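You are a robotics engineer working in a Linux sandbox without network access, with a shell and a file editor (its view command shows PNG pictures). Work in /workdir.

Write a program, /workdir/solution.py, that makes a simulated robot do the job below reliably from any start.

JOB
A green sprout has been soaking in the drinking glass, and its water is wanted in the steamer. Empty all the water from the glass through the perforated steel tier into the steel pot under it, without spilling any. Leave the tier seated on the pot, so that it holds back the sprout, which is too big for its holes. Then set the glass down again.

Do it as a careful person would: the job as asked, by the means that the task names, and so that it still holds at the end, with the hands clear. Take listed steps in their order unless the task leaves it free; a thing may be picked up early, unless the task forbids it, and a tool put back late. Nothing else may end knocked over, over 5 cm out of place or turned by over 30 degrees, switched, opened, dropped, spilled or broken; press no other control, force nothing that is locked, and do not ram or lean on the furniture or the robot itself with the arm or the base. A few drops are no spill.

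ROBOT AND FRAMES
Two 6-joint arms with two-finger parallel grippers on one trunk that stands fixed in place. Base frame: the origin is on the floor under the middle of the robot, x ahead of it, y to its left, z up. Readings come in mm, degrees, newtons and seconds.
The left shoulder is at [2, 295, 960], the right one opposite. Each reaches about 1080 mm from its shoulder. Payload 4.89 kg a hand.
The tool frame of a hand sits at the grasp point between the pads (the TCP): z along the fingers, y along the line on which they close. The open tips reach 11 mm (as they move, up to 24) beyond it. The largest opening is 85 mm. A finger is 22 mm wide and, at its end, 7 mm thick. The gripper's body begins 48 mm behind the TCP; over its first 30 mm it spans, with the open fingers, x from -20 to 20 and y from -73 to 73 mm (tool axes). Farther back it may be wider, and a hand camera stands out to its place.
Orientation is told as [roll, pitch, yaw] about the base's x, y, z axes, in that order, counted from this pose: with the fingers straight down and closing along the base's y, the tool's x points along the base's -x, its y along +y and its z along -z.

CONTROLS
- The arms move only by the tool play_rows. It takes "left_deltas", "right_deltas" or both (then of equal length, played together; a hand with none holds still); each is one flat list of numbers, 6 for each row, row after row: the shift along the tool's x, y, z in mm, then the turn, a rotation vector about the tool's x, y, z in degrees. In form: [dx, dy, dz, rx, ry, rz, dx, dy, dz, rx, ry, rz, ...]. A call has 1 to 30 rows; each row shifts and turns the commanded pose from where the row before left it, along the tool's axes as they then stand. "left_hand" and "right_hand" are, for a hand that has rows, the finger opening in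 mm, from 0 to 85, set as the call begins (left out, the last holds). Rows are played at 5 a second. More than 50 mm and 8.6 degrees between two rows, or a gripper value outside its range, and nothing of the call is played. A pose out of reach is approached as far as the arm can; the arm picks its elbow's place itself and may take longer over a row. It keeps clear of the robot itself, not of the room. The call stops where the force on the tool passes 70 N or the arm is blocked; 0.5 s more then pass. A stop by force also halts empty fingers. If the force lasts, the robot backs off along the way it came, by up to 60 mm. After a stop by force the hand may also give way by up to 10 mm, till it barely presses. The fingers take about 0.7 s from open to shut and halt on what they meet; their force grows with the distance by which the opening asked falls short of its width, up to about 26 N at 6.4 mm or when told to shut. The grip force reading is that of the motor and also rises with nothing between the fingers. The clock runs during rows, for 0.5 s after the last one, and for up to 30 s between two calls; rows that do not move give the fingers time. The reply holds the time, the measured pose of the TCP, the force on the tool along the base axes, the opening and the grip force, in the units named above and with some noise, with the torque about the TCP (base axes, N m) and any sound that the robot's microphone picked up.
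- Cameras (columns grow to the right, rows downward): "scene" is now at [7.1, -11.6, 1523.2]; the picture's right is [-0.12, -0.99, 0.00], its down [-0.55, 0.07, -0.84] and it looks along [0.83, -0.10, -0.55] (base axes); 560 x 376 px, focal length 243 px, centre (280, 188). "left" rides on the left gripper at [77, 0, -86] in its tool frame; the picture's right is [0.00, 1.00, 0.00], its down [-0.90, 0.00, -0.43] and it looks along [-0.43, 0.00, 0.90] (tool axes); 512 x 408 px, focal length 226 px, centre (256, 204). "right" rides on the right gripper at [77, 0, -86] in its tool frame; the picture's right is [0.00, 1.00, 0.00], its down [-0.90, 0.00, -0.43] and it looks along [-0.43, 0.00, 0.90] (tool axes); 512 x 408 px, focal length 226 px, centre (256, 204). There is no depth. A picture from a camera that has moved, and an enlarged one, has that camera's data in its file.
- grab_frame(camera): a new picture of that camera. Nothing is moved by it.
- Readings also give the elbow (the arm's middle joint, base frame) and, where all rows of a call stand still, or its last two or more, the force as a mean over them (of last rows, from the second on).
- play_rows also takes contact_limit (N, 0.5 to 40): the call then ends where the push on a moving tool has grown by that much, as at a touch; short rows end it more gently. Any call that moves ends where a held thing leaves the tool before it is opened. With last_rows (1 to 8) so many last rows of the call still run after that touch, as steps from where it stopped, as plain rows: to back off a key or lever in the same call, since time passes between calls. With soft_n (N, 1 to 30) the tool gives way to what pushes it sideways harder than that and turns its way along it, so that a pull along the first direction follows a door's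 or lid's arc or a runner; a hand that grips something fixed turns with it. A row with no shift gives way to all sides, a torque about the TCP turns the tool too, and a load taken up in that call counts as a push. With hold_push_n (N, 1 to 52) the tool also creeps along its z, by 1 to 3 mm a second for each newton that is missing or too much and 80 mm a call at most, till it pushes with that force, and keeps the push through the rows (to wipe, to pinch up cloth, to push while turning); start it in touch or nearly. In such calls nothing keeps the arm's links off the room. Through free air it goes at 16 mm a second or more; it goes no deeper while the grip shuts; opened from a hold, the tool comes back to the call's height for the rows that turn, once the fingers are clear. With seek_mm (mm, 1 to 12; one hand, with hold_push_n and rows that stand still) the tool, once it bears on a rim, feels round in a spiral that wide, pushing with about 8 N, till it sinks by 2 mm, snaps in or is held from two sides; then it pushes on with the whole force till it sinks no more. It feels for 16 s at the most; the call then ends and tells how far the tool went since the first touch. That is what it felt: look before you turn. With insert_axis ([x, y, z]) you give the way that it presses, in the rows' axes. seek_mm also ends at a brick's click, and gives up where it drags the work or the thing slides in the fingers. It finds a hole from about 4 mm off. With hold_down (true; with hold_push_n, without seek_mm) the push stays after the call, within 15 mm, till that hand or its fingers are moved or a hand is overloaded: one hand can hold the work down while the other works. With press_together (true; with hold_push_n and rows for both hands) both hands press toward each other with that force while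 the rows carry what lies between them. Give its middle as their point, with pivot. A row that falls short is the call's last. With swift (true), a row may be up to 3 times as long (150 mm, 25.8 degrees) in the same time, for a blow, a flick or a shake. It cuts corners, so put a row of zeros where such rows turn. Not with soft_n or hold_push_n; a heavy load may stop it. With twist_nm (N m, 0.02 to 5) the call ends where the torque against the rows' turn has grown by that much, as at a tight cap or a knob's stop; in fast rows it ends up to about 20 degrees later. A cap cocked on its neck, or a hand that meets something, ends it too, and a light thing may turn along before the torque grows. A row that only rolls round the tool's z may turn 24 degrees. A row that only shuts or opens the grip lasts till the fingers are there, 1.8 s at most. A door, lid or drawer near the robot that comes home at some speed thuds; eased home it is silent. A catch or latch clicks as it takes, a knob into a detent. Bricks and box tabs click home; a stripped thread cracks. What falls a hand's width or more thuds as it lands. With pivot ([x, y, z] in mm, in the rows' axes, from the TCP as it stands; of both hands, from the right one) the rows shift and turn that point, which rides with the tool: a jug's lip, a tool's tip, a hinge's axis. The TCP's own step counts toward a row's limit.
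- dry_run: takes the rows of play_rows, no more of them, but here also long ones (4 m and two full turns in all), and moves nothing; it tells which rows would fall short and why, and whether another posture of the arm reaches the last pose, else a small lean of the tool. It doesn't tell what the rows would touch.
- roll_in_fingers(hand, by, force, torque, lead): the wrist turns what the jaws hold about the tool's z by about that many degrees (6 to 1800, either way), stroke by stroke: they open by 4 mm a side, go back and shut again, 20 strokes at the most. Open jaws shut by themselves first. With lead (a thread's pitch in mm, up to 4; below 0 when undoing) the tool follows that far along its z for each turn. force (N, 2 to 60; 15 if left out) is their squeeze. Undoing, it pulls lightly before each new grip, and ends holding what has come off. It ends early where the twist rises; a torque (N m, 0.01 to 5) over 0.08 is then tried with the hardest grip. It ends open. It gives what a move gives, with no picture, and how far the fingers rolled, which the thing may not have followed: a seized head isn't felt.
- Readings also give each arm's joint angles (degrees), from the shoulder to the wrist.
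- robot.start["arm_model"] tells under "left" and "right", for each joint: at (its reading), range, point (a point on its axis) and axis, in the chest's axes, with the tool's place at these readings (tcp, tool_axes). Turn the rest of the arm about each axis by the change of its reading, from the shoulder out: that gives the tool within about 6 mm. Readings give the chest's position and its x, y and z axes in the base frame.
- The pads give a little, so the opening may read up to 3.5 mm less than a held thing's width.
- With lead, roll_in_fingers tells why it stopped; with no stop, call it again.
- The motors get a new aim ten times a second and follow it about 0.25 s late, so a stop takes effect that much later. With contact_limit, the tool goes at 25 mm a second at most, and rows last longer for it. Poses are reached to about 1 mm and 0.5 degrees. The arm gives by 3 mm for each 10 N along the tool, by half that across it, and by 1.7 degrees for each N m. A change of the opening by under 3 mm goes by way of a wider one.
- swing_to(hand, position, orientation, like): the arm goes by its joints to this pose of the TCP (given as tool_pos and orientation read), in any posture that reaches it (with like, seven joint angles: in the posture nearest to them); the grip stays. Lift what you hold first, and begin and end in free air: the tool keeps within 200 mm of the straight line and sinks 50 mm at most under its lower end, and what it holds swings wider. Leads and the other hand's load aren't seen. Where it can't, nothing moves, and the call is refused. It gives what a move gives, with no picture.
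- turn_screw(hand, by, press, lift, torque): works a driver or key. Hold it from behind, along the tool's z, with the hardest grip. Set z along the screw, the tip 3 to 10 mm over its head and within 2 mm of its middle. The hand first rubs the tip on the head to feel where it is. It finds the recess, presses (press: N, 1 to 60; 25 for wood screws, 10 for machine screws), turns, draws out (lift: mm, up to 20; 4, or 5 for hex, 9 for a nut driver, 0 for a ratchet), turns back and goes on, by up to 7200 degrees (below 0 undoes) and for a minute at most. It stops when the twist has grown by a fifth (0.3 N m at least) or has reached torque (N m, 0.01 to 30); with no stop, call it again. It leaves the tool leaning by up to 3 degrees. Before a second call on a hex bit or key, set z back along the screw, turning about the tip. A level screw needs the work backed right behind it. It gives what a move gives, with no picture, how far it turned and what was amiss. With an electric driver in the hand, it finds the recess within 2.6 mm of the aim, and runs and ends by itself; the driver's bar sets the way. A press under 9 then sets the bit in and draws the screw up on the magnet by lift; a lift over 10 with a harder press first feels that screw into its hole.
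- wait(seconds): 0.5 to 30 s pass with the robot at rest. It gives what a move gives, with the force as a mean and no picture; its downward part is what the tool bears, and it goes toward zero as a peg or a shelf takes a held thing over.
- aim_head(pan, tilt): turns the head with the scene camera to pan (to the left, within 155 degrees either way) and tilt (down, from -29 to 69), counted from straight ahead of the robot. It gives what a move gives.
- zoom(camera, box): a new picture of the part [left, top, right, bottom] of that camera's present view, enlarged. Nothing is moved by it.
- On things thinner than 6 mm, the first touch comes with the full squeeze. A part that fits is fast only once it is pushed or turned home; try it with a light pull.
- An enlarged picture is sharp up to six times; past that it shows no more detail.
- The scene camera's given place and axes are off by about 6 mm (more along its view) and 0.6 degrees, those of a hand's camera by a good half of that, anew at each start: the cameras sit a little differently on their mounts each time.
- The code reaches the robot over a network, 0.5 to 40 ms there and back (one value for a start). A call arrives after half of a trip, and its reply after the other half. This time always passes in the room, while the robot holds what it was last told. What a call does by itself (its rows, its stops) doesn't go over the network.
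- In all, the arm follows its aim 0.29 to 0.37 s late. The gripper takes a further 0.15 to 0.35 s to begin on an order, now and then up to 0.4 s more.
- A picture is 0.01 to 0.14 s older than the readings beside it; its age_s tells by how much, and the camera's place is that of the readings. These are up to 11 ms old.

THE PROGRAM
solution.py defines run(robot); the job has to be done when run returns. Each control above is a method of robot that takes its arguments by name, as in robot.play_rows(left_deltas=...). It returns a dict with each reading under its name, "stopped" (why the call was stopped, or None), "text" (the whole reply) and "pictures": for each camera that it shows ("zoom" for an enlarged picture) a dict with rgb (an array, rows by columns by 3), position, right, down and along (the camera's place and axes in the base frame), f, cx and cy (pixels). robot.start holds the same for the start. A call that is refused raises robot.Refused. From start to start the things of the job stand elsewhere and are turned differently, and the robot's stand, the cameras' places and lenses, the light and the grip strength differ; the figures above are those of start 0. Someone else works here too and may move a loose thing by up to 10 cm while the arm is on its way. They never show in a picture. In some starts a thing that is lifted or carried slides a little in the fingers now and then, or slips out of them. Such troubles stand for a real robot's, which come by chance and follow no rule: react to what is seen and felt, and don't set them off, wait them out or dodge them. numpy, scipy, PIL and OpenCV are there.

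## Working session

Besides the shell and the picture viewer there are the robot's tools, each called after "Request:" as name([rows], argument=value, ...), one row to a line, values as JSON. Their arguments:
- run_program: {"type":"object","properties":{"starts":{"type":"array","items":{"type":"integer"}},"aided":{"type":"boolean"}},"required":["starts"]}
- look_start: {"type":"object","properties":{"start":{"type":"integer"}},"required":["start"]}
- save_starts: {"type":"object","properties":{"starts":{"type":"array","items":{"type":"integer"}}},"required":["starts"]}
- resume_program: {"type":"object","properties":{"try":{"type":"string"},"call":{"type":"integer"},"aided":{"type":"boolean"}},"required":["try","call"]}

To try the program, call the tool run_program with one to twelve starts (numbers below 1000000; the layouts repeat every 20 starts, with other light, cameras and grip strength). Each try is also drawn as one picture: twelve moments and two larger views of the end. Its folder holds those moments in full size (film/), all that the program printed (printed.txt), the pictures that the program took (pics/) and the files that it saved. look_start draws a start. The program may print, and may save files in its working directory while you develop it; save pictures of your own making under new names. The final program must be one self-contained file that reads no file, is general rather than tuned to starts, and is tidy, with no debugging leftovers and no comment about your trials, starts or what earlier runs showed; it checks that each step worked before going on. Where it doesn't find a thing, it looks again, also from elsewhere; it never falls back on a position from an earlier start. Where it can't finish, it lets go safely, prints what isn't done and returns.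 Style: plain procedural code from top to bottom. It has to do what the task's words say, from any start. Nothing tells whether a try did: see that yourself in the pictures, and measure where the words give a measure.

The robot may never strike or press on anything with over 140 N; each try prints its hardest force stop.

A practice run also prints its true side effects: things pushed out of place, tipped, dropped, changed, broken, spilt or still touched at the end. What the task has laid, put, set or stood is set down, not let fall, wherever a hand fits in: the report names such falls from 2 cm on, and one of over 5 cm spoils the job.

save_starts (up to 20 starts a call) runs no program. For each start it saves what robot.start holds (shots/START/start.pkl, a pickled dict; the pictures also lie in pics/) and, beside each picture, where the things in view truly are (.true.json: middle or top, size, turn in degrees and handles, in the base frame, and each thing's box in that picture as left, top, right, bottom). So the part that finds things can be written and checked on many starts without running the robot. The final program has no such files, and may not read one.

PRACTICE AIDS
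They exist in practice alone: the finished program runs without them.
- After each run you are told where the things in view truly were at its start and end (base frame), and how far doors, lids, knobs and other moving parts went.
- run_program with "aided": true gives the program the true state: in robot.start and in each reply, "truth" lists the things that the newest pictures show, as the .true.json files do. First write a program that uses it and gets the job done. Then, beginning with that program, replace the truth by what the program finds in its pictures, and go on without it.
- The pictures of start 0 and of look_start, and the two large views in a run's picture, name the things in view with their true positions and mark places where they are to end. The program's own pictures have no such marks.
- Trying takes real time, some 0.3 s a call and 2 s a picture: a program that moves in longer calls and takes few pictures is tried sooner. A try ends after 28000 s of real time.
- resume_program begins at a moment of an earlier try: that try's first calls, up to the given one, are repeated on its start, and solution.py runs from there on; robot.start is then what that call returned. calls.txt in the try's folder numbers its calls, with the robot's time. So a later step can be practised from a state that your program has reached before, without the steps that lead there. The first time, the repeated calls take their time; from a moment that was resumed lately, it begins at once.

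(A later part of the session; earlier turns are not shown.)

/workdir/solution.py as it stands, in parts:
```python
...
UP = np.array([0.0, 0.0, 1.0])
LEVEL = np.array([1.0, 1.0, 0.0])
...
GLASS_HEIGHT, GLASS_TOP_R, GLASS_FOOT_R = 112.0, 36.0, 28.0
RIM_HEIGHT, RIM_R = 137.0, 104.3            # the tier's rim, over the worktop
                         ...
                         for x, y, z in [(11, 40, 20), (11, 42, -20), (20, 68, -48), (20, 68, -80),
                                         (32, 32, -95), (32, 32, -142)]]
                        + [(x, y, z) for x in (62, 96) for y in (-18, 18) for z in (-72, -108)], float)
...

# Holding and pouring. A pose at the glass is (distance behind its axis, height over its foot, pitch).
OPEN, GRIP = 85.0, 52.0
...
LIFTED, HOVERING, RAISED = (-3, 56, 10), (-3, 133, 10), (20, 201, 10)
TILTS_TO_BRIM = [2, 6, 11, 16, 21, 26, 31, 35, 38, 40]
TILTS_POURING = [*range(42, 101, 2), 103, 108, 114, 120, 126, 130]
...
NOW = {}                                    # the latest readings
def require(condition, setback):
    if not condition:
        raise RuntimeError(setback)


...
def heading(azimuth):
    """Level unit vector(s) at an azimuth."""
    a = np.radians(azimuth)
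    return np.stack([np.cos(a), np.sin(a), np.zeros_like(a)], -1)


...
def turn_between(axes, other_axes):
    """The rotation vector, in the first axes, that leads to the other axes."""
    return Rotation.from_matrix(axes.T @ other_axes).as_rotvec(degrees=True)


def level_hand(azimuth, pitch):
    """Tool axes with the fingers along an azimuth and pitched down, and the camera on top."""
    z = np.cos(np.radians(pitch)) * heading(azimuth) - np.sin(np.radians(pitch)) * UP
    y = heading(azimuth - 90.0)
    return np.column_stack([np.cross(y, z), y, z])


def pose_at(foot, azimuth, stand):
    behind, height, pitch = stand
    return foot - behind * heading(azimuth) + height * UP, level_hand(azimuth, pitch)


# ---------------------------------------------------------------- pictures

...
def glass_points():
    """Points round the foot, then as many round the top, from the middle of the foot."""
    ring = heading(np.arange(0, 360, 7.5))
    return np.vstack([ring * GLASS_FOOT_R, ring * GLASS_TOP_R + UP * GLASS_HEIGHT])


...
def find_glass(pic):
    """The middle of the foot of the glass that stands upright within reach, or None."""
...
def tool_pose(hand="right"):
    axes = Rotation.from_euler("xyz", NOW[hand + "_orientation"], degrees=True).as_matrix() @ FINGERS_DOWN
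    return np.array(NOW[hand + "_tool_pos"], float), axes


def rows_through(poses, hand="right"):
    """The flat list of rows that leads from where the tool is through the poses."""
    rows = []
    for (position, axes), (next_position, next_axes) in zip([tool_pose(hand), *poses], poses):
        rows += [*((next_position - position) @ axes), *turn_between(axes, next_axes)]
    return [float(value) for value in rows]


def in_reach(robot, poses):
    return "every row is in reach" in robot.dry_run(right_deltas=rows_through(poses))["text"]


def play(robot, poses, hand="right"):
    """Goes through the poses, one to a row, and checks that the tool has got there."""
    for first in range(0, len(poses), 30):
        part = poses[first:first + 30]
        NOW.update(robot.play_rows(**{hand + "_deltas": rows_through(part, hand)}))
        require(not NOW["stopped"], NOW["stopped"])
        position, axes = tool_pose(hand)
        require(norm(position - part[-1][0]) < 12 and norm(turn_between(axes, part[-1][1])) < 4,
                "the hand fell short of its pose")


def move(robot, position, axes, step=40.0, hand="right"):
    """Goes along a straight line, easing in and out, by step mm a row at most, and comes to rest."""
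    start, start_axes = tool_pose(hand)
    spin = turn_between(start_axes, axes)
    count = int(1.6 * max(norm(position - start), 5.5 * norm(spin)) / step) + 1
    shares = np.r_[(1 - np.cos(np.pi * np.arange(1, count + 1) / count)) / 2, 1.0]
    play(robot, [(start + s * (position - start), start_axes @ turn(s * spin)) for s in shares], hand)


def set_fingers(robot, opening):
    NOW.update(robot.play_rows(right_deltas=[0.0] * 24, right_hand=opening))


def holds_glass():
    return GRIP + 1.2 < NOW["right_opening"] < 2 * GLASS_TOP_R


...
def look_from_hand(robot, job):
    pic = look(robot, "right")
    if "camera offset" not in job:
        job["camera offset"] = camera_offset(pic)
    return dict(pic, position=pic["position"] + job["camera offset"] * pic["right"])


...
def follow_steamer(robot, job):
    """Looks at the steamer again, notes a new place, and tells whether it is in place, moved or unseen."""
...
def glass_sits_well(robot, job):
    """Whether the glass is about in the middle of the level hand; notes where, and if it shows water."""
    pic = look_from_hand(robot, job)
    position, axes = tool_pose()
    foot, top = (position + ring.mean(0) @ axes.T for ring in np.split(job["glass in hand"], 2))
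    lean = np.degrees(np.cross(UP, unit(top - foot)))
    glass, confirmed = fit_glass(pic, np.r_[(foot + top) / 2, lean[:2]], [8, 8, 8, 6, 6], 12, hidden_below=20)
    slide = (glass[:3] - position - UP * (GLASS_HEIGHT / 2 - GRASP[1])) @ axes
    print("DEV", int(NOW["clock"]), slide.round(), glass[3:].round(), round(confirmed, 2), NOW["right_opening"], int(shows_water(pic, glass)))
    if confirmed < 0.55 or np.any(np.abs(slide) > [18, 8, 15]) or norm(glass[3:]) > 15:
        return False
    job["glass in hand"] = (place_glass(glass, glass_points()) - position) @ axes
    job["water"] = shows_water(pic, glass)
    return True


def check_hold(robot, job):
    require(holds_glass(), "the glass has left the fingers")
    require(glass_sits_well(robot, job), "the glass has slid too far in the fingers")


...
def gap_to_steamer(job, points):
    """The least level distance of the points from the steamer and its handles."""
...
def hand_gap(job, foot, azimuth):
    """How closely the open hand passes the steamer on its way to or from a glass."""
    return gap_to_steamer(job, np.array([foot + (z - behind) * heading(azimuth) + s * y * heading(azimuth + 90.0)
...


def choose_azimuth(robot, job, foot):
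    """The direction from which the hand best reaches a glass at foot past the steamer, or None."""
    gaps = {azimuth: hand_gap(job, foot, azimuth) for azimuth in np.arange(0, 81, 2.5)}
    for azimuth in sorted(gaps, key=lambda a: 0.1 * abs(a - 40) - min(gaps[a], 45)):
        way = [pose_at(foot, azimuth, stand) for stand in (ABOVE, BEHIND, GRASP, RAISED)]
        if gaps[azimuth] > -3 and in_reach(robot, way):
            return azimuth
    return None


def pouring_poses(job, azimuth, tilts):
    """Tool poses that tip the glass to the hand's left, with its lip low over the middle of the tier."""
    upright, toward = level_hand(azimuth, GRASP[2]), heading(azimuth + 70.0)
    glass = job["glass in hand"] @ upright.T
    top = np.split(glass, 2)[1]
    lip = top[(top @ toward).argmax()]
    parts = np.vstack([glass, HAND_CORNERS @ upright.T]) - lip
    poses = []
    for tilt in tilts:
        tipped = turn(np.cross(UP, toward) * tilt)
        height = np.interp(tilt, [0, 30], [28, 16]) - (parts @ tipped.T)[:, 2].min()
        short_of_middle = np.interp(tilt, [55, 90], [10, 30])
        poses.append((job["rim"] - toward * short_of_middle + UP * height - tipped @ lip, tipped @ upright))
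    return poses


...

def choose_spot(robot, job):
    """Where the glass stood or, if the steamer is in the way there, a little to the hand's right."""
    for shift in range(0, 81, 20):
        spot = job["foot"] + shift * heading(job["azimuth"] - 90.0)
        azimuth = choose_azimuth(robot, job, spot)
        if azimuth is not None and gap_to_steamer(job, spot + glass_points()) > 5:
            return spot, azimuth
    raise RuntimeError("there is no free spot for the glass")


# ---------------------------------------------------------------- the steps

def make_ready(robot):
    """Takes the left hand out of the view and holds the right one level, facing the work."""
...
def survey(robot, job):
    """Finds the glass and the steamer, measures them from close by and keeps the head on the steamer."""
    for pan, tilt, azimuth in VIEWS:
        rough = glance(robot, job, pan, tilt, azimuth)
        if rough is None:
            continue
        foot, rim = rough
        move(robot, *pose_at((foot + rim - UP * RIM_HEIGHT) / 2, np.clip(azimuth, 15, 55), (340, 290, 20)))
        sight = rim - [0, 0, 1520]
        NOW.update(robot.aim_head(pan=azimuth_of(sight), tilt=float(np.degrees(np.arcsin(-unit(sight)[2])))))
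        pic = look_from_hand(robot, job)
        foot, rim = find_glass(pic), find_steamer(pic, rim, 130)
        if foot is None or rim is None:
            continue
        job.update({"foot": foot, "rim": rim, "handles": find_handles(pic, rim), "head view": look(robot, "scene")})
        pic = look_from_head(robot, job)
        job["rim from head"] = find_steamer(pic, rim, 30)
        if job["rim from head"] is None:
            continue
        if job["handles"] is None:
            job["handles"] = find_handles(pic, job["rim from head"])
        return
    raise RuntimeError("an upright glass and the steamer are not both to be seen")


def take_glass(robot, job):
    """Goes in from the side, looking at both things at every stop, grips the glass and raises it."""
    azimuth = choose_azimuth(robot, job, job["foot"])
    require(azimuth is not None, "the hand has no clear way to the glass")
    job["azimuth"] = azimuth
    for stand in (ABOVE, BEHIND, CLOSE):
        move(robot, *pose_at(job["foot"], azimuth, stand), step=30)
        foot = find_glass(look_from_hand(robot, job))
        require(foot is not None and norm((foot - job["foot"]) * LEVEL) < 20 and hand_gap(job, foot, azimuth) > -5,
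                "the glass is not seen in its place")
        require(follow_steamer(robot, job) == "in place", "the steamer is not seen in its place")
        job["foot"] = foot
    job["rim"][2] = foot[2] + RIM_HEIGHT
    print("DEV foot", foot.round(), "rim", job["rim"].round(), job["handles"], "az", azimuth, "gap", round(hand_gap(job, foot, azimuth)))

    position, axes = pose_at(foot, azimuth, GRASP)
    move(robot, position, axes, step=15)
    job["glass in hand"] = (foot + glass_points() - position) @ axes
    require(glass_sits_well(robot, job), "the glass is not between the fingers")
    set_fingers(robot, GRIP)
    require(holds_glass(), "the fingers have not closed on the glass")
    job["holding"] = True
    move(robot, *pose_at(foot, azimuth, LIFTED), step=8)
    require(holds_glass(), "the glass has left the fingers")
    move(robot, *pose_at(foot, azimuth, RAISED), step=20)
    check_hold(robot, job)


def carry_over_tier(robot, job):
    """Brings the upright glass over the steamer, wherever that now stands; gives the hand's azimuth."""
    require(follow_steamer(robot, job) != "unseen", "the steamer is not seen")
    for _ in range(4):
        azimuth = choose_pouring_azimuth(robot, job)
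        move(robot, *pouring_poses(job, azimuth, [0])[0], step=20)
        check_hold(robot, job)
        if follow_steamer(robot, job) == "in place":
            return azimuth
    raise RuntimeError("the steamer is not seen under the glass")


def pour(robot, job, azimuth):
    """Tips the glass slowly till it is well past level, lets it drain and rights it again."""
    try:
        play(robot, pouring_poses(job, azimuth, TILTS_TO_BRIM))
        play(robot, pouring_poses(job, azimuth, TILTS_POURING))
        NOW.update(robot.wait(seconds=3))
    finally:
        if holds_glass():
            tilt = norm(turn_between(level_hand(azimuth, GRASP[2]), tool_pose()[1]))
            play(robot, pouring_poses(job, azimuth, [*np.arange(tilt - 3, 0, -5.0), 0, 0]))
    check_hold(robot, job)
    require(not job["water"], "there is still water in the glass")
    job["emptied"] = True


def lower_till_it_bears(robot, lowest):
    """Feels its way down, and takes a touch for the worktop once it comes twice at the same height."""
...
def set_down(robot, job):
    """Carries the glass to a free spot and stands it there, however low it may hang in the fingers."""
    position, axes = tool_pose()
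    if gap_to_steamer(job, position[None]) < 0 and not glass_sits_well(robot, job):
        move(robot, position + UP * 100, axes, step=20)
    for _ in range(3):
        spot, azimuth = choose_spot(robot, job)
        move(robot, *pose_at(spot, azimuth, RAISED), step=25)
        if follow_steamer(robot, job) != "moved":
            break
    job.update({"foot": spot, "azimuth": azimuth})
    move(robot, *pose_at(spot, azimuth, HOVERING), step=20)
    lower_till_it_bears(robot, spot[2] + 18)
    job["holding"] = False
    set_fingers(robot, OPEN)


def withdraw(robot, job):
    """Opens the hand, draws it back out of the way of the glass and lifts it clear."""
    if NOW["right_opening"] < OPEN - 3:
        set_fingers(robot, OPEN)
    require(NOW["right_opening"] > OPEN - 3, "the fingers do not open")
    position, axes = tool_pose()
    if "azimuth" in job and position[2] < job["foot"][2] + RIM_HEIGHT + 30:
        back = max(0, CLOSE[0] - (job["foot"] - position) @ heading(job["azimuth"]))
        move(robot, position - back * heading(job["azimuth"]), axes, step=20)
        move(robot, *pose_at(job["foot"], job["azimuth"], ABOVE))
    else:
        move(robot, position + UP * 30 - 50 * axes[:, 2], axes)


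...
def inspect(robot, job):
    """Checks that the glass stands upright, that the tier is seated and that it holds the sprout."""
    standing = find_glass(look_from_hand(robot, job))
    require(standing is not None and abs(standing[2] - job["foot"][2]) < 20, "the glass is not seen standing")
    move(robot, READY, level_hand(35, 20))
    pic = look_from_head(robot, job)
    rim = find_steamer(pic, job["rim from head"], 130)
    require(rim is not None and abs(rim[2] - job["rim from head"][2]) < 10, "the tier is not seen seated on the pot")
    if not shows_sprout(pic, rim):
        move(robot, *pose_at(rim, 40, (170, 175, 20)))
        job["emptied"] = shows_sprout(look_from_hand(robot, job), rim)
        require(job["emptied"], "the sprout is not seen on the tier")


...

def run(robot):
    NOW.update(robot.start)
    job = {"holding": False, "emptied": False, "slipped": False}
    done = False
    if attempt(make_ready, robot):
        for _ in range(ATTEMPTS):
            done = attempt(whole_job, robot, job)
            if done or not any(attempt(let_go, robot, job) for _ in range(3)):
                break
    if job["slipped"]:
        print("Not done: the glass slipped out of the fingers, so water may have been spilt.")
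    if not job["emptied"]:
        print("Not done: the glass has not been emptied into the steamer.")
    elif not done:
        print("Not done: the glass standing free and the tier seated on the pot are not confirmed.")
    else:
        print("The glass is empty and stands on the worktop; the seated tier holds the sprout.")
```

Request:
run_program(starts=[110,105,2,15])

```text
start 110: the program ran to its end; ended at 149 s after 97 calls; force stops 2, the hardest at 101 N; side effects: none; picture: runs/013_start110/film.png
truly, at the start (base frame, mm): glass middle [905.0, -113.0, 965.0], turned -135.0 degrees; steamer pot middle [716.0, 97.0, 955.0], turned -133.0 degrees; lower steamer tier middle [716.0, 97.0, 1019.0], turned -133.0 degrees
truly, at the end (base frame, mm): glass middle [908.0, -112.0, 965.0], turned -140.0 degrees; steamer pot middle [716.0, 97.0, 955.0], turned -133.0 degrees; lower steamer tier middle [716.0, 97.0, 1019.0], turned -133.0 degrees
truly, parts that move: left fryer dial turns from 0 (shut) to 210 (open) degrees: 0 at the start, 0 to 0 on the way, 0 at the end; left fryer drawer slides from 0 (shut) to 210 (open) mm: 0 at the start, 0 to 0 on the way, 0 at the end; pan drawer slides from 0 (shut) to 390 (open) mm: 0 at the start, 0 to 0 on the way, 0 at the end; baking drawer slides from 0 (shut) to 390 (open) mm: 0 at the start, 0 to 0 on the way, 0 at the end; right fryer drawer slides from 0 (shut) to 210 (open) mm: 0 at the start, 0 to 0 on the way, 0 at the end; twin fryer wall switch turns from -9 (shut) to 9 (open) degrees: 9 at the start, 9 to 9 on the way, 9 at the end; red cooker switch turns from -9 (shut) to 9 (open) degrees: 9 at the start, 9 to 9 on the way, 9 at the end
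DEV foot [ 904. -115.  907.] rim [ 714.   96. 1044.] 48.0 az 40.0 gap 109
Setback: stopped in row 8 (right hand): the force on the tool passed its limit at 97 N (the readings are from after the stop); the commanded pose is now the measured one
DEV foot [ 903. -115.  907.] rim [ 713.   95. 1044.] 46.0 az 40.0 gap 109
Setback: stopped in row 8 (right hand): the force on the tool passed its limit at 101 N (the readings are from after the stop); the commanded pose is now the measured one
DEV foot [ 904. -115.  906.] rim [ 714.   95. 1043.] 48.0 az 40.0 gap 109
DEV 84 [-1. -4.  2.] [-2.  1.] 0.8 85.5 0
DEV 92 [-2.  0.  4.] [-0. -3.] 0.83 58.9 1
DEV 97 [-2. -1.  2.] [-1.  0.] 0.78 58.9 1
DEV 119 [ 5. -2.  1.] [0. 0.] 0.9 57.5 0
DEV 119 [ 5. -2.  1.] [0. 0.] 0.91 57.5 0
DEV touch 947.3
DEV touch 946.8
The glass is empty and stands on the worktop; the seated tier holds the sprout.

start 105: the program ran to its end; ended at 203 s after 122 calls; force stops 0; side effects: none; picture: runs/013_start105/film.png
truly, at the start (base frame, mm): glass middle [870.0, -78.0, 965.0], turned -135.0 degrees; steamer pot middle [577.0, 167.0, 955.0], turned 46.0 degrees; lower steamer tier middle [577.0, 167.0, 1019.0], turned 46.0 degrees
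truly, at the end (base frame, mm): glass middle [874.0, -76.0, 965.0], turned -140.0 degrees; steamer pot middle [577.0, 167.0, 955.0], turned 46.0 degrees; lower steamer tier middle [577.0, 167.0, 1019.0], turned 46.0 degrees; sprout middle [552.0, 205.0, 1010.0], turned -91.0 degrees
truly, parts that move: left fryer dial turns from 0 (shut) to 210 (open) degrees: 0 at the start, 0 to 0 on the way, 0 at the end; left fryer drawer slides from 0 (shut) to 210 (open) mm: 0 at the start, 0 to 0 on the way, 0 at the end; pan drawer slides from 0 (shut) to 390 (open) mm: 0 at the start, 0 to 0 on the way, 0 at the end; baking drawer slides from 0 (shut) to 390 (open) mm: 0 at the start, 0 to 0 on the way, 0 at the end; right fryer drawer slides from 0 (shut) to 210 (open) mm: 0 at the start, 0 to 0 on the way, 0 at the end; twin fryer wall switch turns from -9 (shut) to 9 (open) degrees: 9 at the start, 9 to 9 on the way, 9 at the end; red cooker switch turns from -9 (shut) to 9 (open) degrees: 9 at the start, 9 to 9 on the way, 9 at the end
DEV foot [867. -79. 909.] rim [ 574.  164. 1046.] 46.0 az 40.0 gap 198
DEV 32 [-2. -2. -0.] [-2.  1.] 0.79 85.5 1
DEV 40 [  6.  -1. -16.] [-0. -2.] 0.27 64.4 1
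Setback: the glass has slid too far in the fingers
DEV touch 995.7
DEV touch 995.7
DEV foot [867. -83. 909.] rim [ 573.  164. 1046.] 46.0 az 40.0 gap 201
DEV 82 [-3. -1. -2.] [-0.  1.] 0.89 84.8 1
DEV 90 [-21.  -1.   0.] [-0.  1.] 0.95 60.9 1
Setback: the glass has slid too far in the fingers
DEV touch 963.9
DEV touch 963.9
DEV foot [864. -85. 909.] rim [ 574.  165. 1046.] 46.0 az 40.0 gap 201
DEV 136 [-2. -1. -1.] [-0.  1.] 0.9 85.1 1
DEV 143 [-3. -1. -2.] [ 1. -1.] 0.9 58.4 1
DEV 150 [-10.  -1.  -1.] [1. 0.] 0.97 59.2 1
DEV 172 [-7. -1.  6.] [ 2. -0.] 1.0 59.3 0
DEV 172 [-7. -1.  6.] [ 2. -0.] 0.98 59.3 0
DEV touch 947.1
DEV touch 946.9
The glass is empty and stands on the worktop; the seated tier holds the sprout.

start 2: the program ran to its end; ended at 97 s after 53 calls; force stops 0; side effects: none; picture: runs/013_start2/film.png
truly, at the start (base frame, mm): glass middle [940.0, -148.0, 965.0], turned -135.0 degrees; steamer pot middle [657.0, 46.0, 955.0], turned 143.0 degrees; lower steamer tier middle [657.0, 46.0, 1019.0], turned 143.0 degrees
truly, at the end (base frame, mm): glass middle [946.0, -145.0, 965.0], turned -140.0 degrees; steamer pot middle [657.0, 46.0, 955.0], turned 143.0 degrees; lower steamer tier middle [657.0, 46.0, 1019.0], turned 143.0 degrees
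truly, parts that move: left fryer dial turns from 0 (shut) to 210 (open) degrees: 0 at the start, 0 to 0 on the way, 0 at the end; left fryer drawer slides from 0 (shut) to 210 (open) mm: 0 at the start, 0 to 0 on the way, 0 at the end; pan drawer slides from 0 (shut) to 390 (open) mm: 0 at the start, 0 to 0 on the way, 0 at the end; baking drawer slides from 0 (shut) to 390 (open) mm: 0 at the start, 0 to 0 on the way, 0 at the end; right fryer drawer slides from 0 (shut) to 210 (open) mm: 0 at the start, 0 to 0 on the way, 0 at the end; twin fryer wall switch turns from -9 (shut) to 9 (open) degrees: 9 at the start, 9 to 9 on the way, 9 at the end; red cooker switch turns from -9 (shut) to 9 (open) degrees: 9 at the start, 9 to 9 on the way, 9 at the end
DEV foot [ 946. -145.  907.] rim [ 660.   48. 1044.] 142.0 az 40.0 gap 109
DEV 31 [-2.  0.  2.] [-2.  1.] 0.79 85.1 1
DEV 38 [-3.  1. -1.] [ 1. -1.] 0.92 60.1 1
DEV 44 [-3.  1. -1.] [ 0. -0.] 0.95 60.1 1
DEV 66 [-1.  1. -2.] [ 2. -2.] 0.98 58.0 0
DEV 66 [-1.  1. -2.] [ 2. -2.] 0.96 58.0 0
DEV touch 947.3
DEV touch 947.1
The glass is empty and stands on the worktop; the seated tier holds the sprout.

start 15: the program ran to its end; ended at 94 s after 53 calls; force stops 0; side effects: none; picture: runs/013_start15/film.png
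truly, at the start (base frame, mm): glass middle [940.0, -148.0, 965.0], turned -135.0 degrees; steamer pot middle [796.0, 102.0, 955.0], turned -17.0 degrees; lower steamer tier middle [796.0, 102.0, 1019.0], turned -17.0 degrees
truly, at the end (base frame, mm): glass middle [941.0, -146.0, 965.0], turned -141.0 degrees; steamer pot middle [796.0, 102.0, 955.0], turned -17.0 degrees; lower steamer tier middle [796.0, 102.0, 1019.0], turned -17.0 degrees
truly, parts that move: left fryer dial turns from 0 (shut) to 210 (open) degrees: 0 at the start, 0 to 0 on the way, 0 at the end; left fryer drawer slides from 0 (shut) to 210 (open) mm: 0 at the start, 0 to 0 on the way, 0 at the end; pan drawer slides from 0 (shut) to 390 (open) mm: 0 at the start, 0 to 0 on the way, 0 at the end; baking drawer slides from 0 (shut) to 390 (open) mm: 0 at the start, 0 to 0 on the way, 0 at the end; right fryer drawer slides from 0 (shut) to 210 (open) mm: 0 at the start, 0 to 0 on the way, 0 at the end; twin fryer wall switch turns from -9 (shut) to 9 (open) degrees: 9 at the start, 9 to 9 on the way, 9 at the end; red cooker switch turns from -9 (shut) to 9 (open) degrees: 9 at the start, 9 to 9 on the way, 9 at the end
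DEV foot [ 940. -148.  909.] rim [ 793.  102. 1046.] 162.0 az 40.0 gap 120
DEV 30 [-2.  1.  4.] [-0. -0.] 0.77 85.2 1
DEV 37 [-3. -1.  2.] [ 0. -3.] 0.8 60.1 1
DEV 42 [-2. -1. -3.] [-0.  1.] 0.94 60.1 1
DEV 64 [11. -1.  1.] [-0. -0.] 0.96 57.2 0
DEV 64 [11. -1.  1.] [-0. -0.] 0.96 57.2 0
DEV touch 947.3
DEV touch 947.2
The glass is empty and stands on the worktop; the seated tier holds the sprout.
```

```bash
cd /workdir && cp solution.py dev/sol_v3.py && python3 - <<'E'
s=open('dev/sol_v3.py').read()
s=s[:s.index('def run(robot):')]+'''
def run(robot):
    NOW.update(robot.start)
    make_ready(robot)
    for inward,pitches,op in ((0,(4,8,12,16,20,26),85),(-70,(4,12),85),(50,(4,12),85),(0,(16,),55)):
        foot=np.array([955.,-163,910])+inward*heading(45.)
        for pitch in pitches:
            move(robot,*pose_at(foot,40.,(0,85 if pitch<10 else 65,pitch)))
            if op!=85: set_fingers(robot,op)
            for _ in range(2):
                p,R=tool_pose()
                NOW.update(robot.play_rows(right_deltas=rows_through([(p-UP*d,R) for d in np.arange(2,61,2.)]),contact_limit=6))
                if NOW['stopped']: break
            z=NOW['right_tool_pos'][2]-910
            p,R=tool_pose()
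            NOW.update(robot.play_rows(right_deltas=rows_through([(p-UP*2.5,R)]*4)))
            F=np.array(NOW['right_force']);T=np.array(NOW['right_wrist_torque'])
            print(inward,pitch,op,'h %.1f'%z,'Fz',F[2],'lever behind %.0f'%(1000*T@heading(130.)/F[2]),'side %.0f'%(1000*T@heading(40.)/F[2]))
            if pitch==12 and inward==0:
                robot.aim_head(pan=-12,tilt=33);robot.zoom(camera='scene',box=[220,140,380,250])
            move(robot,p+UP*30,R)
'''
open('solution.py','w').write(s)
E
```

```text
(no output)
```

Request:
run_program(starts=[5], aided=true)

```text
start 5: the program crashed; ended at 92 s after 38 calls; force stops 0; side effects: twin left is still touched; picture: runs/014_start5/film.png
truly, at the start (base frame, mm): glass middle [870.0, -78.0, 965.0], turned -135.0 degrees; steamer pot middle [577.0, 167.0, 955.0], turned 46.0 degrees; lower steamer tier middle [577.0, 167.0, 1019.0], turned 46.0 degrees
truly, at the end (base frame, mm): glass middle [870.0, -78.0, 965.0], turned -135.0 degrees; steamer pot middle [577.0, 167.0, 955.0], turned 46.0 degrees; lower steamer tier middle [577.0, 167.0, 1019.0], turned 46.0 degrees; left fryer drawer middle [1104.0, -72.0, 998.0], slid to -0.0 (shut 0.0, open 210.0); left fryer dial middle [1028.0, -99.0, 1138.0], turned to 0.0 degrees (shut 0.0, open 210.0); right fryer drawer middle [1222.0, -190.0, 998.0], slid to 0.0 (shut 0.0, open 210.0); twin air fryer middle [1220.0, -74.0, 1055.0], turned -45.0 degrees; baking drawer middle [1117.0, -265.0, 768.0], slid to 0.0 (shut 0.0, open 390.0); wooden treat jar middle [1046.0, 219.0, 986.0], turned -135.0 degrees; treat jar lid middle [1046.0, 219.0, 1080.0], turned -135.0 degrees; pan drawer middle [773.0, 78.0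, 768.0], slid to 0.0 (shut 0.0, open 390.0); twin fryer plug middle [1135.0, 251.0, 1075.0], turned -45.0 degrees
truly, parts that move: left fryer dial turns from 0 (shut) to 210 (open) degrees: 0 at the start, 0 to 0 on the way, 0 at the end; left fryer drawer slides from 0 (shut) to 210 (open) mm: 0 at the start, 0 to 0 on the way, -0 at the end; right fryer drawer slides from 0 (shut) to 210 (open) mm: 0 at the start, 0 to 0 on the way, 0 at the end; baking drawer slides from 0 (shut) to 390 (open) mm: 0 at the start, 0 to 0 on the way, 0 at the end; pan drawer slides from 0 (shut) to 390 (open) mm: 0 at the start, 0 to 0 on the way, 0 at the end
0 4 85 h 46.5 Fz 5.1 lever behind 81 side 7
0 8 85 h 40.0 Fz 5.4 lever behind 88 side -4
0 12 85 h 34.0 Fz 5.8 lever behind 65 side 5
0 16 85 h 26.9 Fz 5.0 lever behind 97 side 9
0 20 85 h 21.0 Fz 3.4 lever behind 110 side 11
0 26 85 h 14.8 Fz 5.8 lever behind -7 side 8
-70 4 85 h 46.3 Fz 5.0 lever behind 93 side -8
-70 12 85 h 24.0 Fz 1.9 lever behind 142 side -5
Traceback (most recent call last):
  File "solution.py", line 708, in run
    move(robot,*pose_at(foot,40.,(0,85 if pitch<10 else 65,pitch)))
    ~~~~^^^^^^^^^^^^^^^^^^^^^^^^^^^^^^^^^^^^^^^^^^^^^^^^^^^^^^^^^^^
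  File "solution.py", line 377, in move
    play(robot, [(start + s * (position - start), start_axes @ turn(s * spin)) for s in shares], hand)
    ~~~~^^^^^^^^^^^^^^^^^^^^^^^^^^^^^^^^^^^^^^^^^^^^^^^^^^^^^^^^^^^^^^^^^^^^^^^^^^^^^^^^^^^^^^^^^^^^^^
  File "solution.py", line 367, in play
    require(norm(position - part[-1][0]) < 12 and norm(turn_between(axes, part[-1][1])) < 4,
    ~~~~~~~^^^^^^^^^^^^^^^^^^^^^^^^^^^^^^^^^^^^^^^^^^^^^^^^^^^^^^^^^^^^^^^^^^^^^^^^^^^^^^^^^
  File "solution.py", line 49, in require
    raise RuntimeError(setback)
RuntimeError: the hand fell short of its pose
```

```bash
cd /workdir && cp dev/sol_v3.py solution.py && python3 - <<'E'
s=open('solution.py').read()
def rep(a,b):
    global s
    assert s.count(a)==1,a
    s=s.replace(a,b)
def between(a,b,new):
    global s
    i=s.index(a);j=s.index(b,i);s=s[:i]+new+s[j:]
rep("(32, 32, -95), (32, 32, -142)]]","(54, 0, -90), (38, 38, -90), (32, 32, -142)]]")
between("# Holding and pouring.","TILTS_TO_BRIM",'''# The glass widens upward, so a low grip holds it best. The more the hand is pitched down, the lower it
# can grip with its body clear of the worktop, but the less far it reaches.
GRIP_HEIGHT_BY_PITCH = {16: 40.0, 10: 50.0, 4: 60.0}
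OPEN, GRIP = 85.0, 53.0

# Stands of the hand at the glass, as (distance behind its axis, height over the grip), and tilts of the glass.
ABOVE, BEHIND, CLOSE, GRASP = (200, 150), (180, 10), (90, 6), (-3, 0)
LIFTED, HOVERING, RAISED = (-3, 20), (-3, 95), (20, 165)
''')
between("def pose_at(","# ---------------------------------------------------------------- pictures",'''def pose_facing(point, azimuth, pitch, behind, height):
    return point - behind * heading(azimuth) + height * UP, level_hand(azimuth, pitch)


def pose_at_glass(foot, azimuth, pitch, stand):
    return pose_facing(foot + UP * GRIP_HEIGHT_BY_PITCH[pitch], azimuth, pitch, *stand)


''')
rep('''def play(robot, poses, hand="right"):''','''def play(robot, poses, hand="right", **options):''')
rep('''rows_through(part, hand)}))''','''rows_through(part, hand)}, **options))''')
rep('''def move(robot, position, axes, step=40.0, hand="right"):''','''def move(robot, position, axes, step=40.0, hand="right", **options):''')
rep('''for s in shares], hand)''','''for s in shares], hand, **options)''')
rep('''UP * (GLASS_HEIGHT / 2 - GRASP[1]))''','''UP * (GLASS_HEIGHT / 2 - GRIP_HEIGHT_BY_PITCH[job["pitch"]]))''')
between("def choose_azimuth(","def pouring_poses",'''def choose_way(robot, job, foot, pitches):
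    """The azimuth and pitch with which the hand best reaches a glass at foot past the steamer, or None."""
    gaps = {azimuth: hand_gap(job, foot, azimuth) for azimuth in np.arange(0, 76, 2.5)}
    merits = {(azimuth, pitch): min(gap, 40) - 0.1 * abs(azimuth - 40) + 0.4 * pitch
              for azimuth, gap in gaps.items() if gap > -3 for pitch in pitches}
    for way in sorted(merits, key=merits.get, reverse=True):
        if in_reach(robot, [pose_at_glass(foot, *way, stand) for stand in (ABOVE, BEHIND, GRASP, RAISED)]):
            return way
    return None


''')
rep('''upright, toward = level_hand(azimuth, GRASP[2]),''','''upright, toward = level_hand(azimuth, job["pitch"]),''')
between("def choose_spot(","# ---------------------------------------------------------------- the steps",'''def choose_spot(robot, job):
    """Where the glass stood or, if the steamer is in the way there, a little to the hand's right."""
    for shift in range(0, 81, 20):
        spot = job["foot"] + shift * heading(job["azimuth"] - 105.0)
        way = choose_way(robot, job, spot, [job["pitch"]])
        if way is not None and gap_to_steamer(job, spot + glass_points()) > 5:
            return spot, way
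    raise RuntimeError("there is no free spot for the glass")


''')
rep("pose_at((foot + rim - UP * RIM_HEIGHT) / 2, np.clip(azimuth, 15, 55), (340, 290, 20))","pose_facing((foot + rim - UP * RIM_HEIGHT) / 2, np.clip(azimuth, 15, 55), 20, 340, 290)")
between("def take_glass(","def carry_over_tier",'''def take_glass(robot, job):
    """Goes in from the side, looking at both things at every stop, grips the glass and raises it."""
    way = choose_way(robot, job, job["foot"], GRIP_HEIGHT_BY_PITCH)
    require(way is not None, "the hand has no clear way to the glass")
    job["azimuth"], job["pitch"] = way
    for stand in (ABOVE, BEHIND, CLOSE):
        move(robot, *pose_at_glass(job["foot"], *way, stand), step=30)
        foot = find_glass(look_from_hand(robot, job))
        require(foot is not None and norm((foot - job["foot"]) * LEVEL) < 20, "the glass is not seen in its place")
        require(follow_steamer(robot, job) == "in place", "the steamer is not seen in its place")
        require(hand_gap(job, foot, job["azimuth"]) > -5, "the steamer is in the hand's way")
        job["foot"] = foot
    job["rim"][2] = foot[2] + RIM_HEIGHT
    print("DEV foot", foot.round(), "rim", job["rim"].round(), job["handles"], way[0], way[1], "gap", round(hand_gap(job, foot, way[0])))

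    position, axes = pose_at_glass(foot, *way, GRASP)
    move(robot, position, axes, step=15, contact_limit=8)
    job["glass in hand"] = (foot + glass_points() - position) @ axes
    require(glass_sits_well(robot, job), "the glass is not between the fingers")
    set_fingers(robot, GRIP)
    require(holds_glass(), "the fingers have not closed on the glass")
    job["holding"] = True
    move(robot, *pose_at_glass(foot, *way, LIFTED), step=8)
    require(holds_glass(), "the glass has left the fingers")
    move(robot, *pose_at_glass(foot, *way, RAISED), step=20)
    check_hold(robot, job)


''')
rep("turn_between(level_hand(azimuth, GRASP[2]), tool_pose()[1])",'turn_between(level_hand(azimuth, job["pitch"]), tool_pose()[1])')
rep('''        spot, azimuth = choose_spot(robot, job)
        move(robot, *pose_at(spot, azimuth, RAISED), step=25)''','''        spot, way = choose_spot(robot, job)
        move(robot, *pose_at_glass(spot, *way, RAISED), step=25)''')
rep('''    job.update({"foot": spot, "azimuth": azimuth})
    move(robot, *pose_at(spot, azimuth, HOVERING), step=20)
    lower_till_it_bears(robot, spot[2] + 18)''','''    job.update({"foot": spot, "azimuth": way[0]})
    move(robot, *pose_at_glass(spot, *way, HOVERING), step=20)
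    lower_till_it_bears(robot, spot[2] + 15)''')
rep('''pose_at(job["foot"], job["azimuth"], ABOVE)''','''pose_at_glass(job["foot"], job["azimuth"], job["pitch"], ABOVE)''')
rep("pose_at(rim, 40, (170, 175, 20))","pose_facing(rim, 40, 20, 170, 175)")
open('solution.py','w').write(s)
E
grep -n "pose_at(" solution.py; python3 -c "import solution"
```

```text
(no output)
```

Request:
run_program(starts=[110,105,2,15,104,107])

```text
start 110: the program ran to its end; ended at 101 s after 53 calls; force stops 0; side effects: none; picture: runs/015_start110/film.png
truly, at the start (base frame, mm): glass middle [905.0, -113.0, 965.0], turned -135.0 degrees; steamer pot middle [716.0, 97.0, 955.0], turned -133.0 degrees; lower steamer tier middle [716.0, 97.0, 1019.0], turned -133.0 degrees
truly, at the end (base frame, mm): glass middle [908.0, -110.0, 965.0], turned -140.0 degrees; steamer pot middle [716.0, 97.0, 955.0], turned -133.0 degrees; lower steamer tier middle [716.0, 97.0, 1019.0], turned -133.0 degrees
truly, parts that move: left fryer dial turns from 0 (shut) to 210 (open) degrees: 0 at the start, 0 to 0 on the way, 0 at the end; left fryer drawer slides from 0 (shut) to 210 (open) mm: 0 at the start, 0 to 0 on the way, 0 at the end; pan drawer slides from 0 (shut) to 390 (open) mm: 0 at the start, 0 to 0 on the way, 0 at the end; baking drawer slides from 0 (shut) to 390 (open) mm: 0 at the start, 0 to 0 on the way, 0 at the end; right fryer drawer slides from 0 (shut) to 210 (open) mm: 0 at the start, 0 to 0 on the way, 0 at the end; twin fryer wall switch turns from -9 (shut) to 9 (open) degrees: 9 at the start, 9 to 9 on the way, 9 at the end; red cooker switch turns from -9 (shut) to 9 (open) degrees: 9 at the start, 9 to 9 on the way, 9 at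 the end
DEV foot [ 903. -115.  907.] rim [ 714.   95. 1044.] 46.0 40.0 16 gap 109
DEV 33 [1. 0. 3.] [-1.  1.] 0.72 85.5 1
DEV 42 [1. 0. 3.] [-0.  1.] 0.7 59.9 1
DEV 47 [-1.  0. -1.] [ 0. -1.] 0.76 59.9 1
DEV 69 [ 0. -0.  4.] [-1.  0.] 0.76 59.3 0
DEV 69 [ 0. -0.  4.] [-1.  0.] 0.76 59.3 0
DEV touch 945.7
DEV touch 945.6
The glass is empty and stands on the worktop; the seated tier holds the sprout.

start 105: the program ran to its end; ended at 102 s after 53 calls; force stops 0; side effects: none; picture: runs/015_start105/film.png
truly, at the start (base frame, mm): glass middle [870.0, -78.0, 965.0], turned -135.0 degrees; steamer pot middle [577.0, 167.0, 955.0], turned 46.0 degrees; lower steamer tier middle [577.0, 167.0, 1019.0], turned 46.0 degrees
truly, at the end (base frame, mm): glass middle [876.0, -72.0, 965.0], turned -140.0 degrees; steamer pot middle [577.0, 167.0, 955.0], turned 46.0 degrees; lower steamer tier middle [577.0, 167.0, 1019.0], turned 46.0 degrees; sprout middle [562.0, 237.0, 1010.0], turned 168.0 degrees
truly, parts that move: left fryer dial turns from 0 (shut) to 210 (open) degrees: 0 at the start, 0 to 0 on the way, 0 at the end; left fryer drawer slides from 0 (shut) to 210 (open) mm: 0 at the start, 0 to 0 on the way, 0 at the end; pan drawer slides from 0 (shut) to 390 (open) mm: 0 at the start, 0 to 0 on the way, 0 at the end; baking drawer slides from 0 (shut) to 390 (open) mm: 0 at the start, 0 to 0 on the way, 0 at the end; right fryer drawer slides from 0 (shut) to 210 (open) mm: 0 at the start, 0 to 0 on the way, 0 at the end; twin fryer wall switch turns from -9 (shut) to 9 (open) degrees: 9 at the start, 9 to 9 on the way, 9 at the end; red cooker switch turns from -9 (shut) to 9 (open) degrees: 9 at the start, 9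 to 9 on the way, 9 at the end
DEV foot [868. -79. 909.] rim [ 574.  165. 1046.] 46.0 40.0 16 gap 198
DEV 34 [-2. -0. -1.] [ 1. -1.] 0.77 85.5 1
DEV 41 [-2. -0. -1.] [ 0. -1.] 0.75 60.4 0
DEV 48 [-3. -1. -2.] [-1. -1.] 0.94 59.1 1
DEV 70 [ 3. -1.  5.] [-2.  2.] 1.0 58.1 0
DEV 70 [ 4. -1.  5.] [-2.  2.] 0.99 58.1 0
DEV touch 946.5
DEV touch 946.4
The glass is empty and stands on the worktop; the seated tier holds the sprout.

start 2: the program ran to its end; ended at 174 s after 105 calls; force stops 0; side effects: spilled 4 ml or g; spilled 4 ml, and the words allow no drop; something was spilt; picture: runs/015_start2/film.png
truly, at the start (base frame, mm): glass middle [940.0, -148.0, 965.0], turned -135.0 degrees; steamer pot middle [657.0, 46.0, 955.0], turned 143.0 degrees; lower steamer tier middle [657.0, 46.0, 1019.0], turned 143.0 degrees
truly, at the end (base frame, mm): glass middle [931.0, -136.0, 965.0], turned -141.0 degrees; steamer pot middle [657.0, 46.0, 955.0], turned 143.0 degrees; lower steamer tier middle [657.0, 46.0, 1019.0], turned 143.0 degrees
truly, parts that move: left fryer dial turns from 0 (shut) to 210 (open) degrees: 0 at the start, 0 to 0 on the way, 0 at the end; left fryer drawer slides from 0 (shut) to 210 (open) mm: 0 at the start, 0 to 0 on the way, 0 at the end; pan drawer slides from 0 (shut) to 390 (open) mm: 0 at the start, 0 to 0 on the way, 0 at the end; baking drawer slides from 0 (shut) to 390 (open) mm: 0 at the start, 0 to 0 on the way, 0 at the end; right fryer drawer slides from 0 (shut) to 210 (open) mm: 0 at the start, 0 to 0 on the way, 0 at the end; twin fryer wall switch turns from -9 (shut) to 9 (open) degrees: 9 at the start, 9 to 9 on the way, 9 at the end; red cooker switch turns from -9 (shut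) to 9 (open) degrees: 9 at the start, 9 to 9 on the way, 9 at the end
DEV foot [ 946. -145.  906.] rim [ 660.   48. 1043.] 142.0 40.0 16 gap 109
DEV 32 [-2.  0.  3.] [ 2. -0.] 0.67 85.1 0
Setback: stopped in row 13 (right hand): the held thing left the tool; the commanded pose is now the measured one
DEV foot [ 940. -146.  906.] rim [ 661.   48. 1043.] 142.0 40.0 16 gap 105
DEV 70 [-1.  1.  2.] [-0.  0.] 0.69 85.2 1
Setback: stopped in row 13 (right hand): the held thing left the tool; the commanded pose is now the measured one
DEV foot [ 932. -136.  906.] rim [ 661.   48. 1043.] 142.0 40.0 16 gap 92
DEV 107 [ 0. -0.  3.] [-0.  0.] 0.69 85.3 1
DEV 115 [0. 1. 2.] [-1.  1.] 0.72 59.2 1
DEV 121 [-1.  1. -3.] [-0.  0.] 0.99 59.2 1
DEV 143 [-1.  1. -3.] [-0.  1.] 0.99 59.2 0
DEV 143 [-1.  1. -3.] [-1.  1.] 0.98 59.2 0
DEV touch 941.6
DEV touch 941.2
Not done: the glass slipped out of the fingers, so water may have been spilt.
The glass is empty and stands on the worktop; the seated tier holds the sprout.

start 15: the program ran to its end; ended at 149 s after 88 calls; force stops 0; side effects: none; picture: runs/015_start15/film.png
truly, at the start (base frame, mm): glass middle [940.0, -148.0, 965.0], turned -135.0 degrees; steamer pot middle [796.0, 102.0, 955.0], turned -17.0 degrees; lower steamer tier middle [796.0, 102.0, 1019.0], turned -17.0 degrees
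truly, at the end (base frame, mm): glass middle [941.0, -145.0, 965.0], turned -140.0 degrees; steamer pot middle [796.0, 102.0, 955.0], turned -17.0 degrees; lower steamer tier middle [796.0, 102.0, 1019.0], turned -17.0 degrees
truly, parts that move: left fryer dial turns from 0 (shut) to 210 (open) degrees: 0 at the start, 0 to 0 on the way, 0 at the end; left fryer drawer slides from 0 (shut) to 210 (open) mm: 0 at the start, 0 to 0 on the way, 0 at the end; pan drawer slides from 0 (shut) to 390 (open) mm: 0 at the start, 0 to 0 on the way, 0 at the end; baking drawer slides from 0 (shut) to 390 (open) mm: 0 at the start, 0 to 0 on the way, 0 at the end; right fryer drawer slides from 0 (shut) to 210 (open) mm: 0 at the start, 0 to 0 on the way, 0 at the end; twin fryer wall switch turns from -9 (shut) to 9 (open) degrees: 9 at the start, 9 to 9 on the way, 9 at the end; red cooker switch turns from -9 (shut) to 9 (open) degrees: 9 at the start, 9 to 9 on the way, 9 at the end
DEV foot [ 940. -147.  909.] rim [ 792.  102. 1046.] 162.0 40.0 16 gap 119
DEV 31 [-1.  1.  2.] [-1.  1.] 0.68 85.2 1
DEV 38 [-22.  -1.   3.] [-0. -0.] 0.86 61.7 0
Setback: the glass has slid too far in the fingers
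DEV touch 969.7
DEV touch 969.7
DEV foot [ 941. -146.  909.] rim [ 792.  102. 1046.] 162.0 40.0 16 gap 118
DEV 83 [ 0. -1.  1.] [-1.  1.] 0.67 84.8 1
DEV 91 [-1.  0.  1.] [ 2. -0.] 0.59 58.7 0
DEV 96 [-5. -1. -2.] [-2.  2.] 0.99 59.4 1
DEV 118 [-5. -1. -2.] [-2.  2.] 0.98 59.4 0
DEV 118 [-5. -1. -2.] [-2.  2.] 0.98 59.4 0
DEV touch 951.2
DEV touch 951.2
The glass is empty and stands on the worktop; the seated tier holds the sprout.

start 104: the program ran to its end; ended at 184 s after 157 calls; force stops 0; side effects: spilled 3 ml, and the words allow no drop; something was spilt; picture: runs/015_start104/film.png
truly, at the start (base frame, mm): glass middle [905.0, -113.0, 965.0], turned -135.0 degrees; steamer pot middle [737.0, 11.0, 955.0], turned -50.0 degrees; lower steamer tier middle [737.0, 11.0, 1019.0], turned -50.0 degrees
truly, at the end (base frame, mm): glass middle [887.0, -119.0, 965.0], turned -120.0 degrees; steamer pot middle [736.0, 11.0, 955.0], turned -51.0 degrees; lower steamer tier middle [736.0, 11.0, 1019.0], turned -51.0 degrees
truly, parts that move: left fryer dial turns from 0 (shut) to 210 (open) degrees: 0 at the start, 0 to 0 on the way, 0 at the end; left fryer drawer slides from 0 (shut) to 210 (open) mm: 0 at the start, 0 to 0 on the way, 0 at the end; right fryer dial turns from 0 (shut) to 210 (open) degrees: 0 at the start, 0 to 0 on the way, 0 at the end; pan drawer slides from 0 (shut) to 390 (open) mm: 0 at the start, 0 to 0 on the way, 0 at the end; baking drawer slides from 0 (shut) to 390 (open) mm: 0 at the start, 0 to 0 on the way, 0 at the end; right fryer drawer slides from 0 (shut) to 210 (open) mm: 0 at the start, 0 to 0 on the way, 0 at the end; twin fryer wall switch turns from -9 (shut) to 9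 (open) degrees: 9 at the start, 9 to 9 on the way, 9 at the end; red cooker switch turns from -9 (shut) to 9 (open) degrees: 9 at the start, 9 to 9 on the way, 9 at the end
DEV foot [ 906. -109.  909.] rim [ 737.   17. 1046.] 130.0 62.5 10 gap 11
DEV 32 [-0.  1. -2.] [-1.  0.] 0.99 85.4 1
DEV 39 [-21.  -0.   2.] [-1. -1.] 0.99 65.3 1
Setback: the glass has slid too far in the fingers
DEV touch 979.9
DEV touch 979.8
DEV foot [ 909. -106.  909.] rim [ 736.   18. 1046.] 130.0 62.5 10 gap 11
DEV 85 [-1.  2. -4.] [-0.  0.] 1.0 84.9 1
Setback: stopped in row 12 (right hand): the held thing left the tool; the commanded pose is now the measured one
DEV foot [ 890. -116.  909.] rim [ 736.   18. 1046.] 130.0 60.0 16 gap 5
DEV 121 [-2.  0.  2.] [2. 1.] 0.66 84.9 0
DEV 128 [-2. -1. -3.] [-1. -0.] 0.98 60.3 1
DEV 133 [-2. -1. -2.] [-1.  1.] 0.91 60.3 1
DEV 154 [-0.  0.  3.] [ 3. -0.] 0.77 58.8 0
DEV 154 [-0.  0.  3.] [ 3. -0.] 0.74 58.8 0
DEV touch 954.9
DEV touch 954.6
Not done: the glass slipped out of the fingers, so water may have been spilt.
The glass is empty and stands on the worktop; the seated tier holds the sprout.

start 107: the program ran to its end; ended at 97 s after 53 calls; force stops 0; side effects: none; picture: runs/015_start107/film.png
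truly, at the start (base frame, mm): glass middle [905.0, -42.0, 965.0], turned -135.0 degrees; steamer pot middle [757.0, 102.0, 955.0], turned 59.0 degrees; lower steamer tier middle [757.0, 102.0, 1019.0], turned 59.0 degrees
truly, at the end (base frame, mm): glass middle [907.0, -38.0, 965.0], turned -133.0 degrees; steamer pot middle [757.0, 102.0, 955.0], turned 59.0 degrees; lower steamer tier middle [757.0, 102.0, 1019.0], turned 59.0 degrees
truly, parts that move: left fryer dial turns from 0 (shut) to 210 (open) degrees: 0 at the start, 0 to 0 on the way, 0 at the end; left fryer drawer slides from 0 (shut) to 210 (open) mm: 0 at the start, 0 to 0 on the way, 0 at the end; pan drawer slides from 0 (shut) to 390 (open) mm: 0 at the start, 0 to 0 on the way, 0 at the end; baking drawer slides from 0 (shut) to 390 (open) mm: 0 at the start, 0 to 0 on the way, 0 at the end; right fryer drawer slides from 0 (shut) to 210 (open) mm: 0 at the start, 0 to 0 on the way, 0 at the end; twin fryer wall switch turns from -9 (shut) to 9 (open) degrees: 9 at the start, 9 to 9 on the way, 9 at the end; red cooker switch turns from -9 (shut) to 9 (open) degrees: 9 at the start, 9 to 9 on the way, 9 at the end
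DEV foot [902. -44. 911.] rim [ 753.  102. 1048.] 58.0 47.5 16 gap 41
DEV 32 [-1.  1.  2.] [ 1. -0.] 0.65 85.1 0
DEV 40 [-2. -1. -2.] [ 0. -1.] 0.89 59.8 1
DEV 44 [-2. -1. -3.] [-1. -0.] 0.97 59.8 1
DEV 66 [ 3. -1. -2.] [-0. -0.] 0.99 59.1 0
DEV 66 [ 3. -1. -2.] [-0. -0.] 0.96 59.1 0
DEV touch 943.8
DEV touch 943.8
The glass is empty and stands on the worktop; the seated tier holds the sprout.
```

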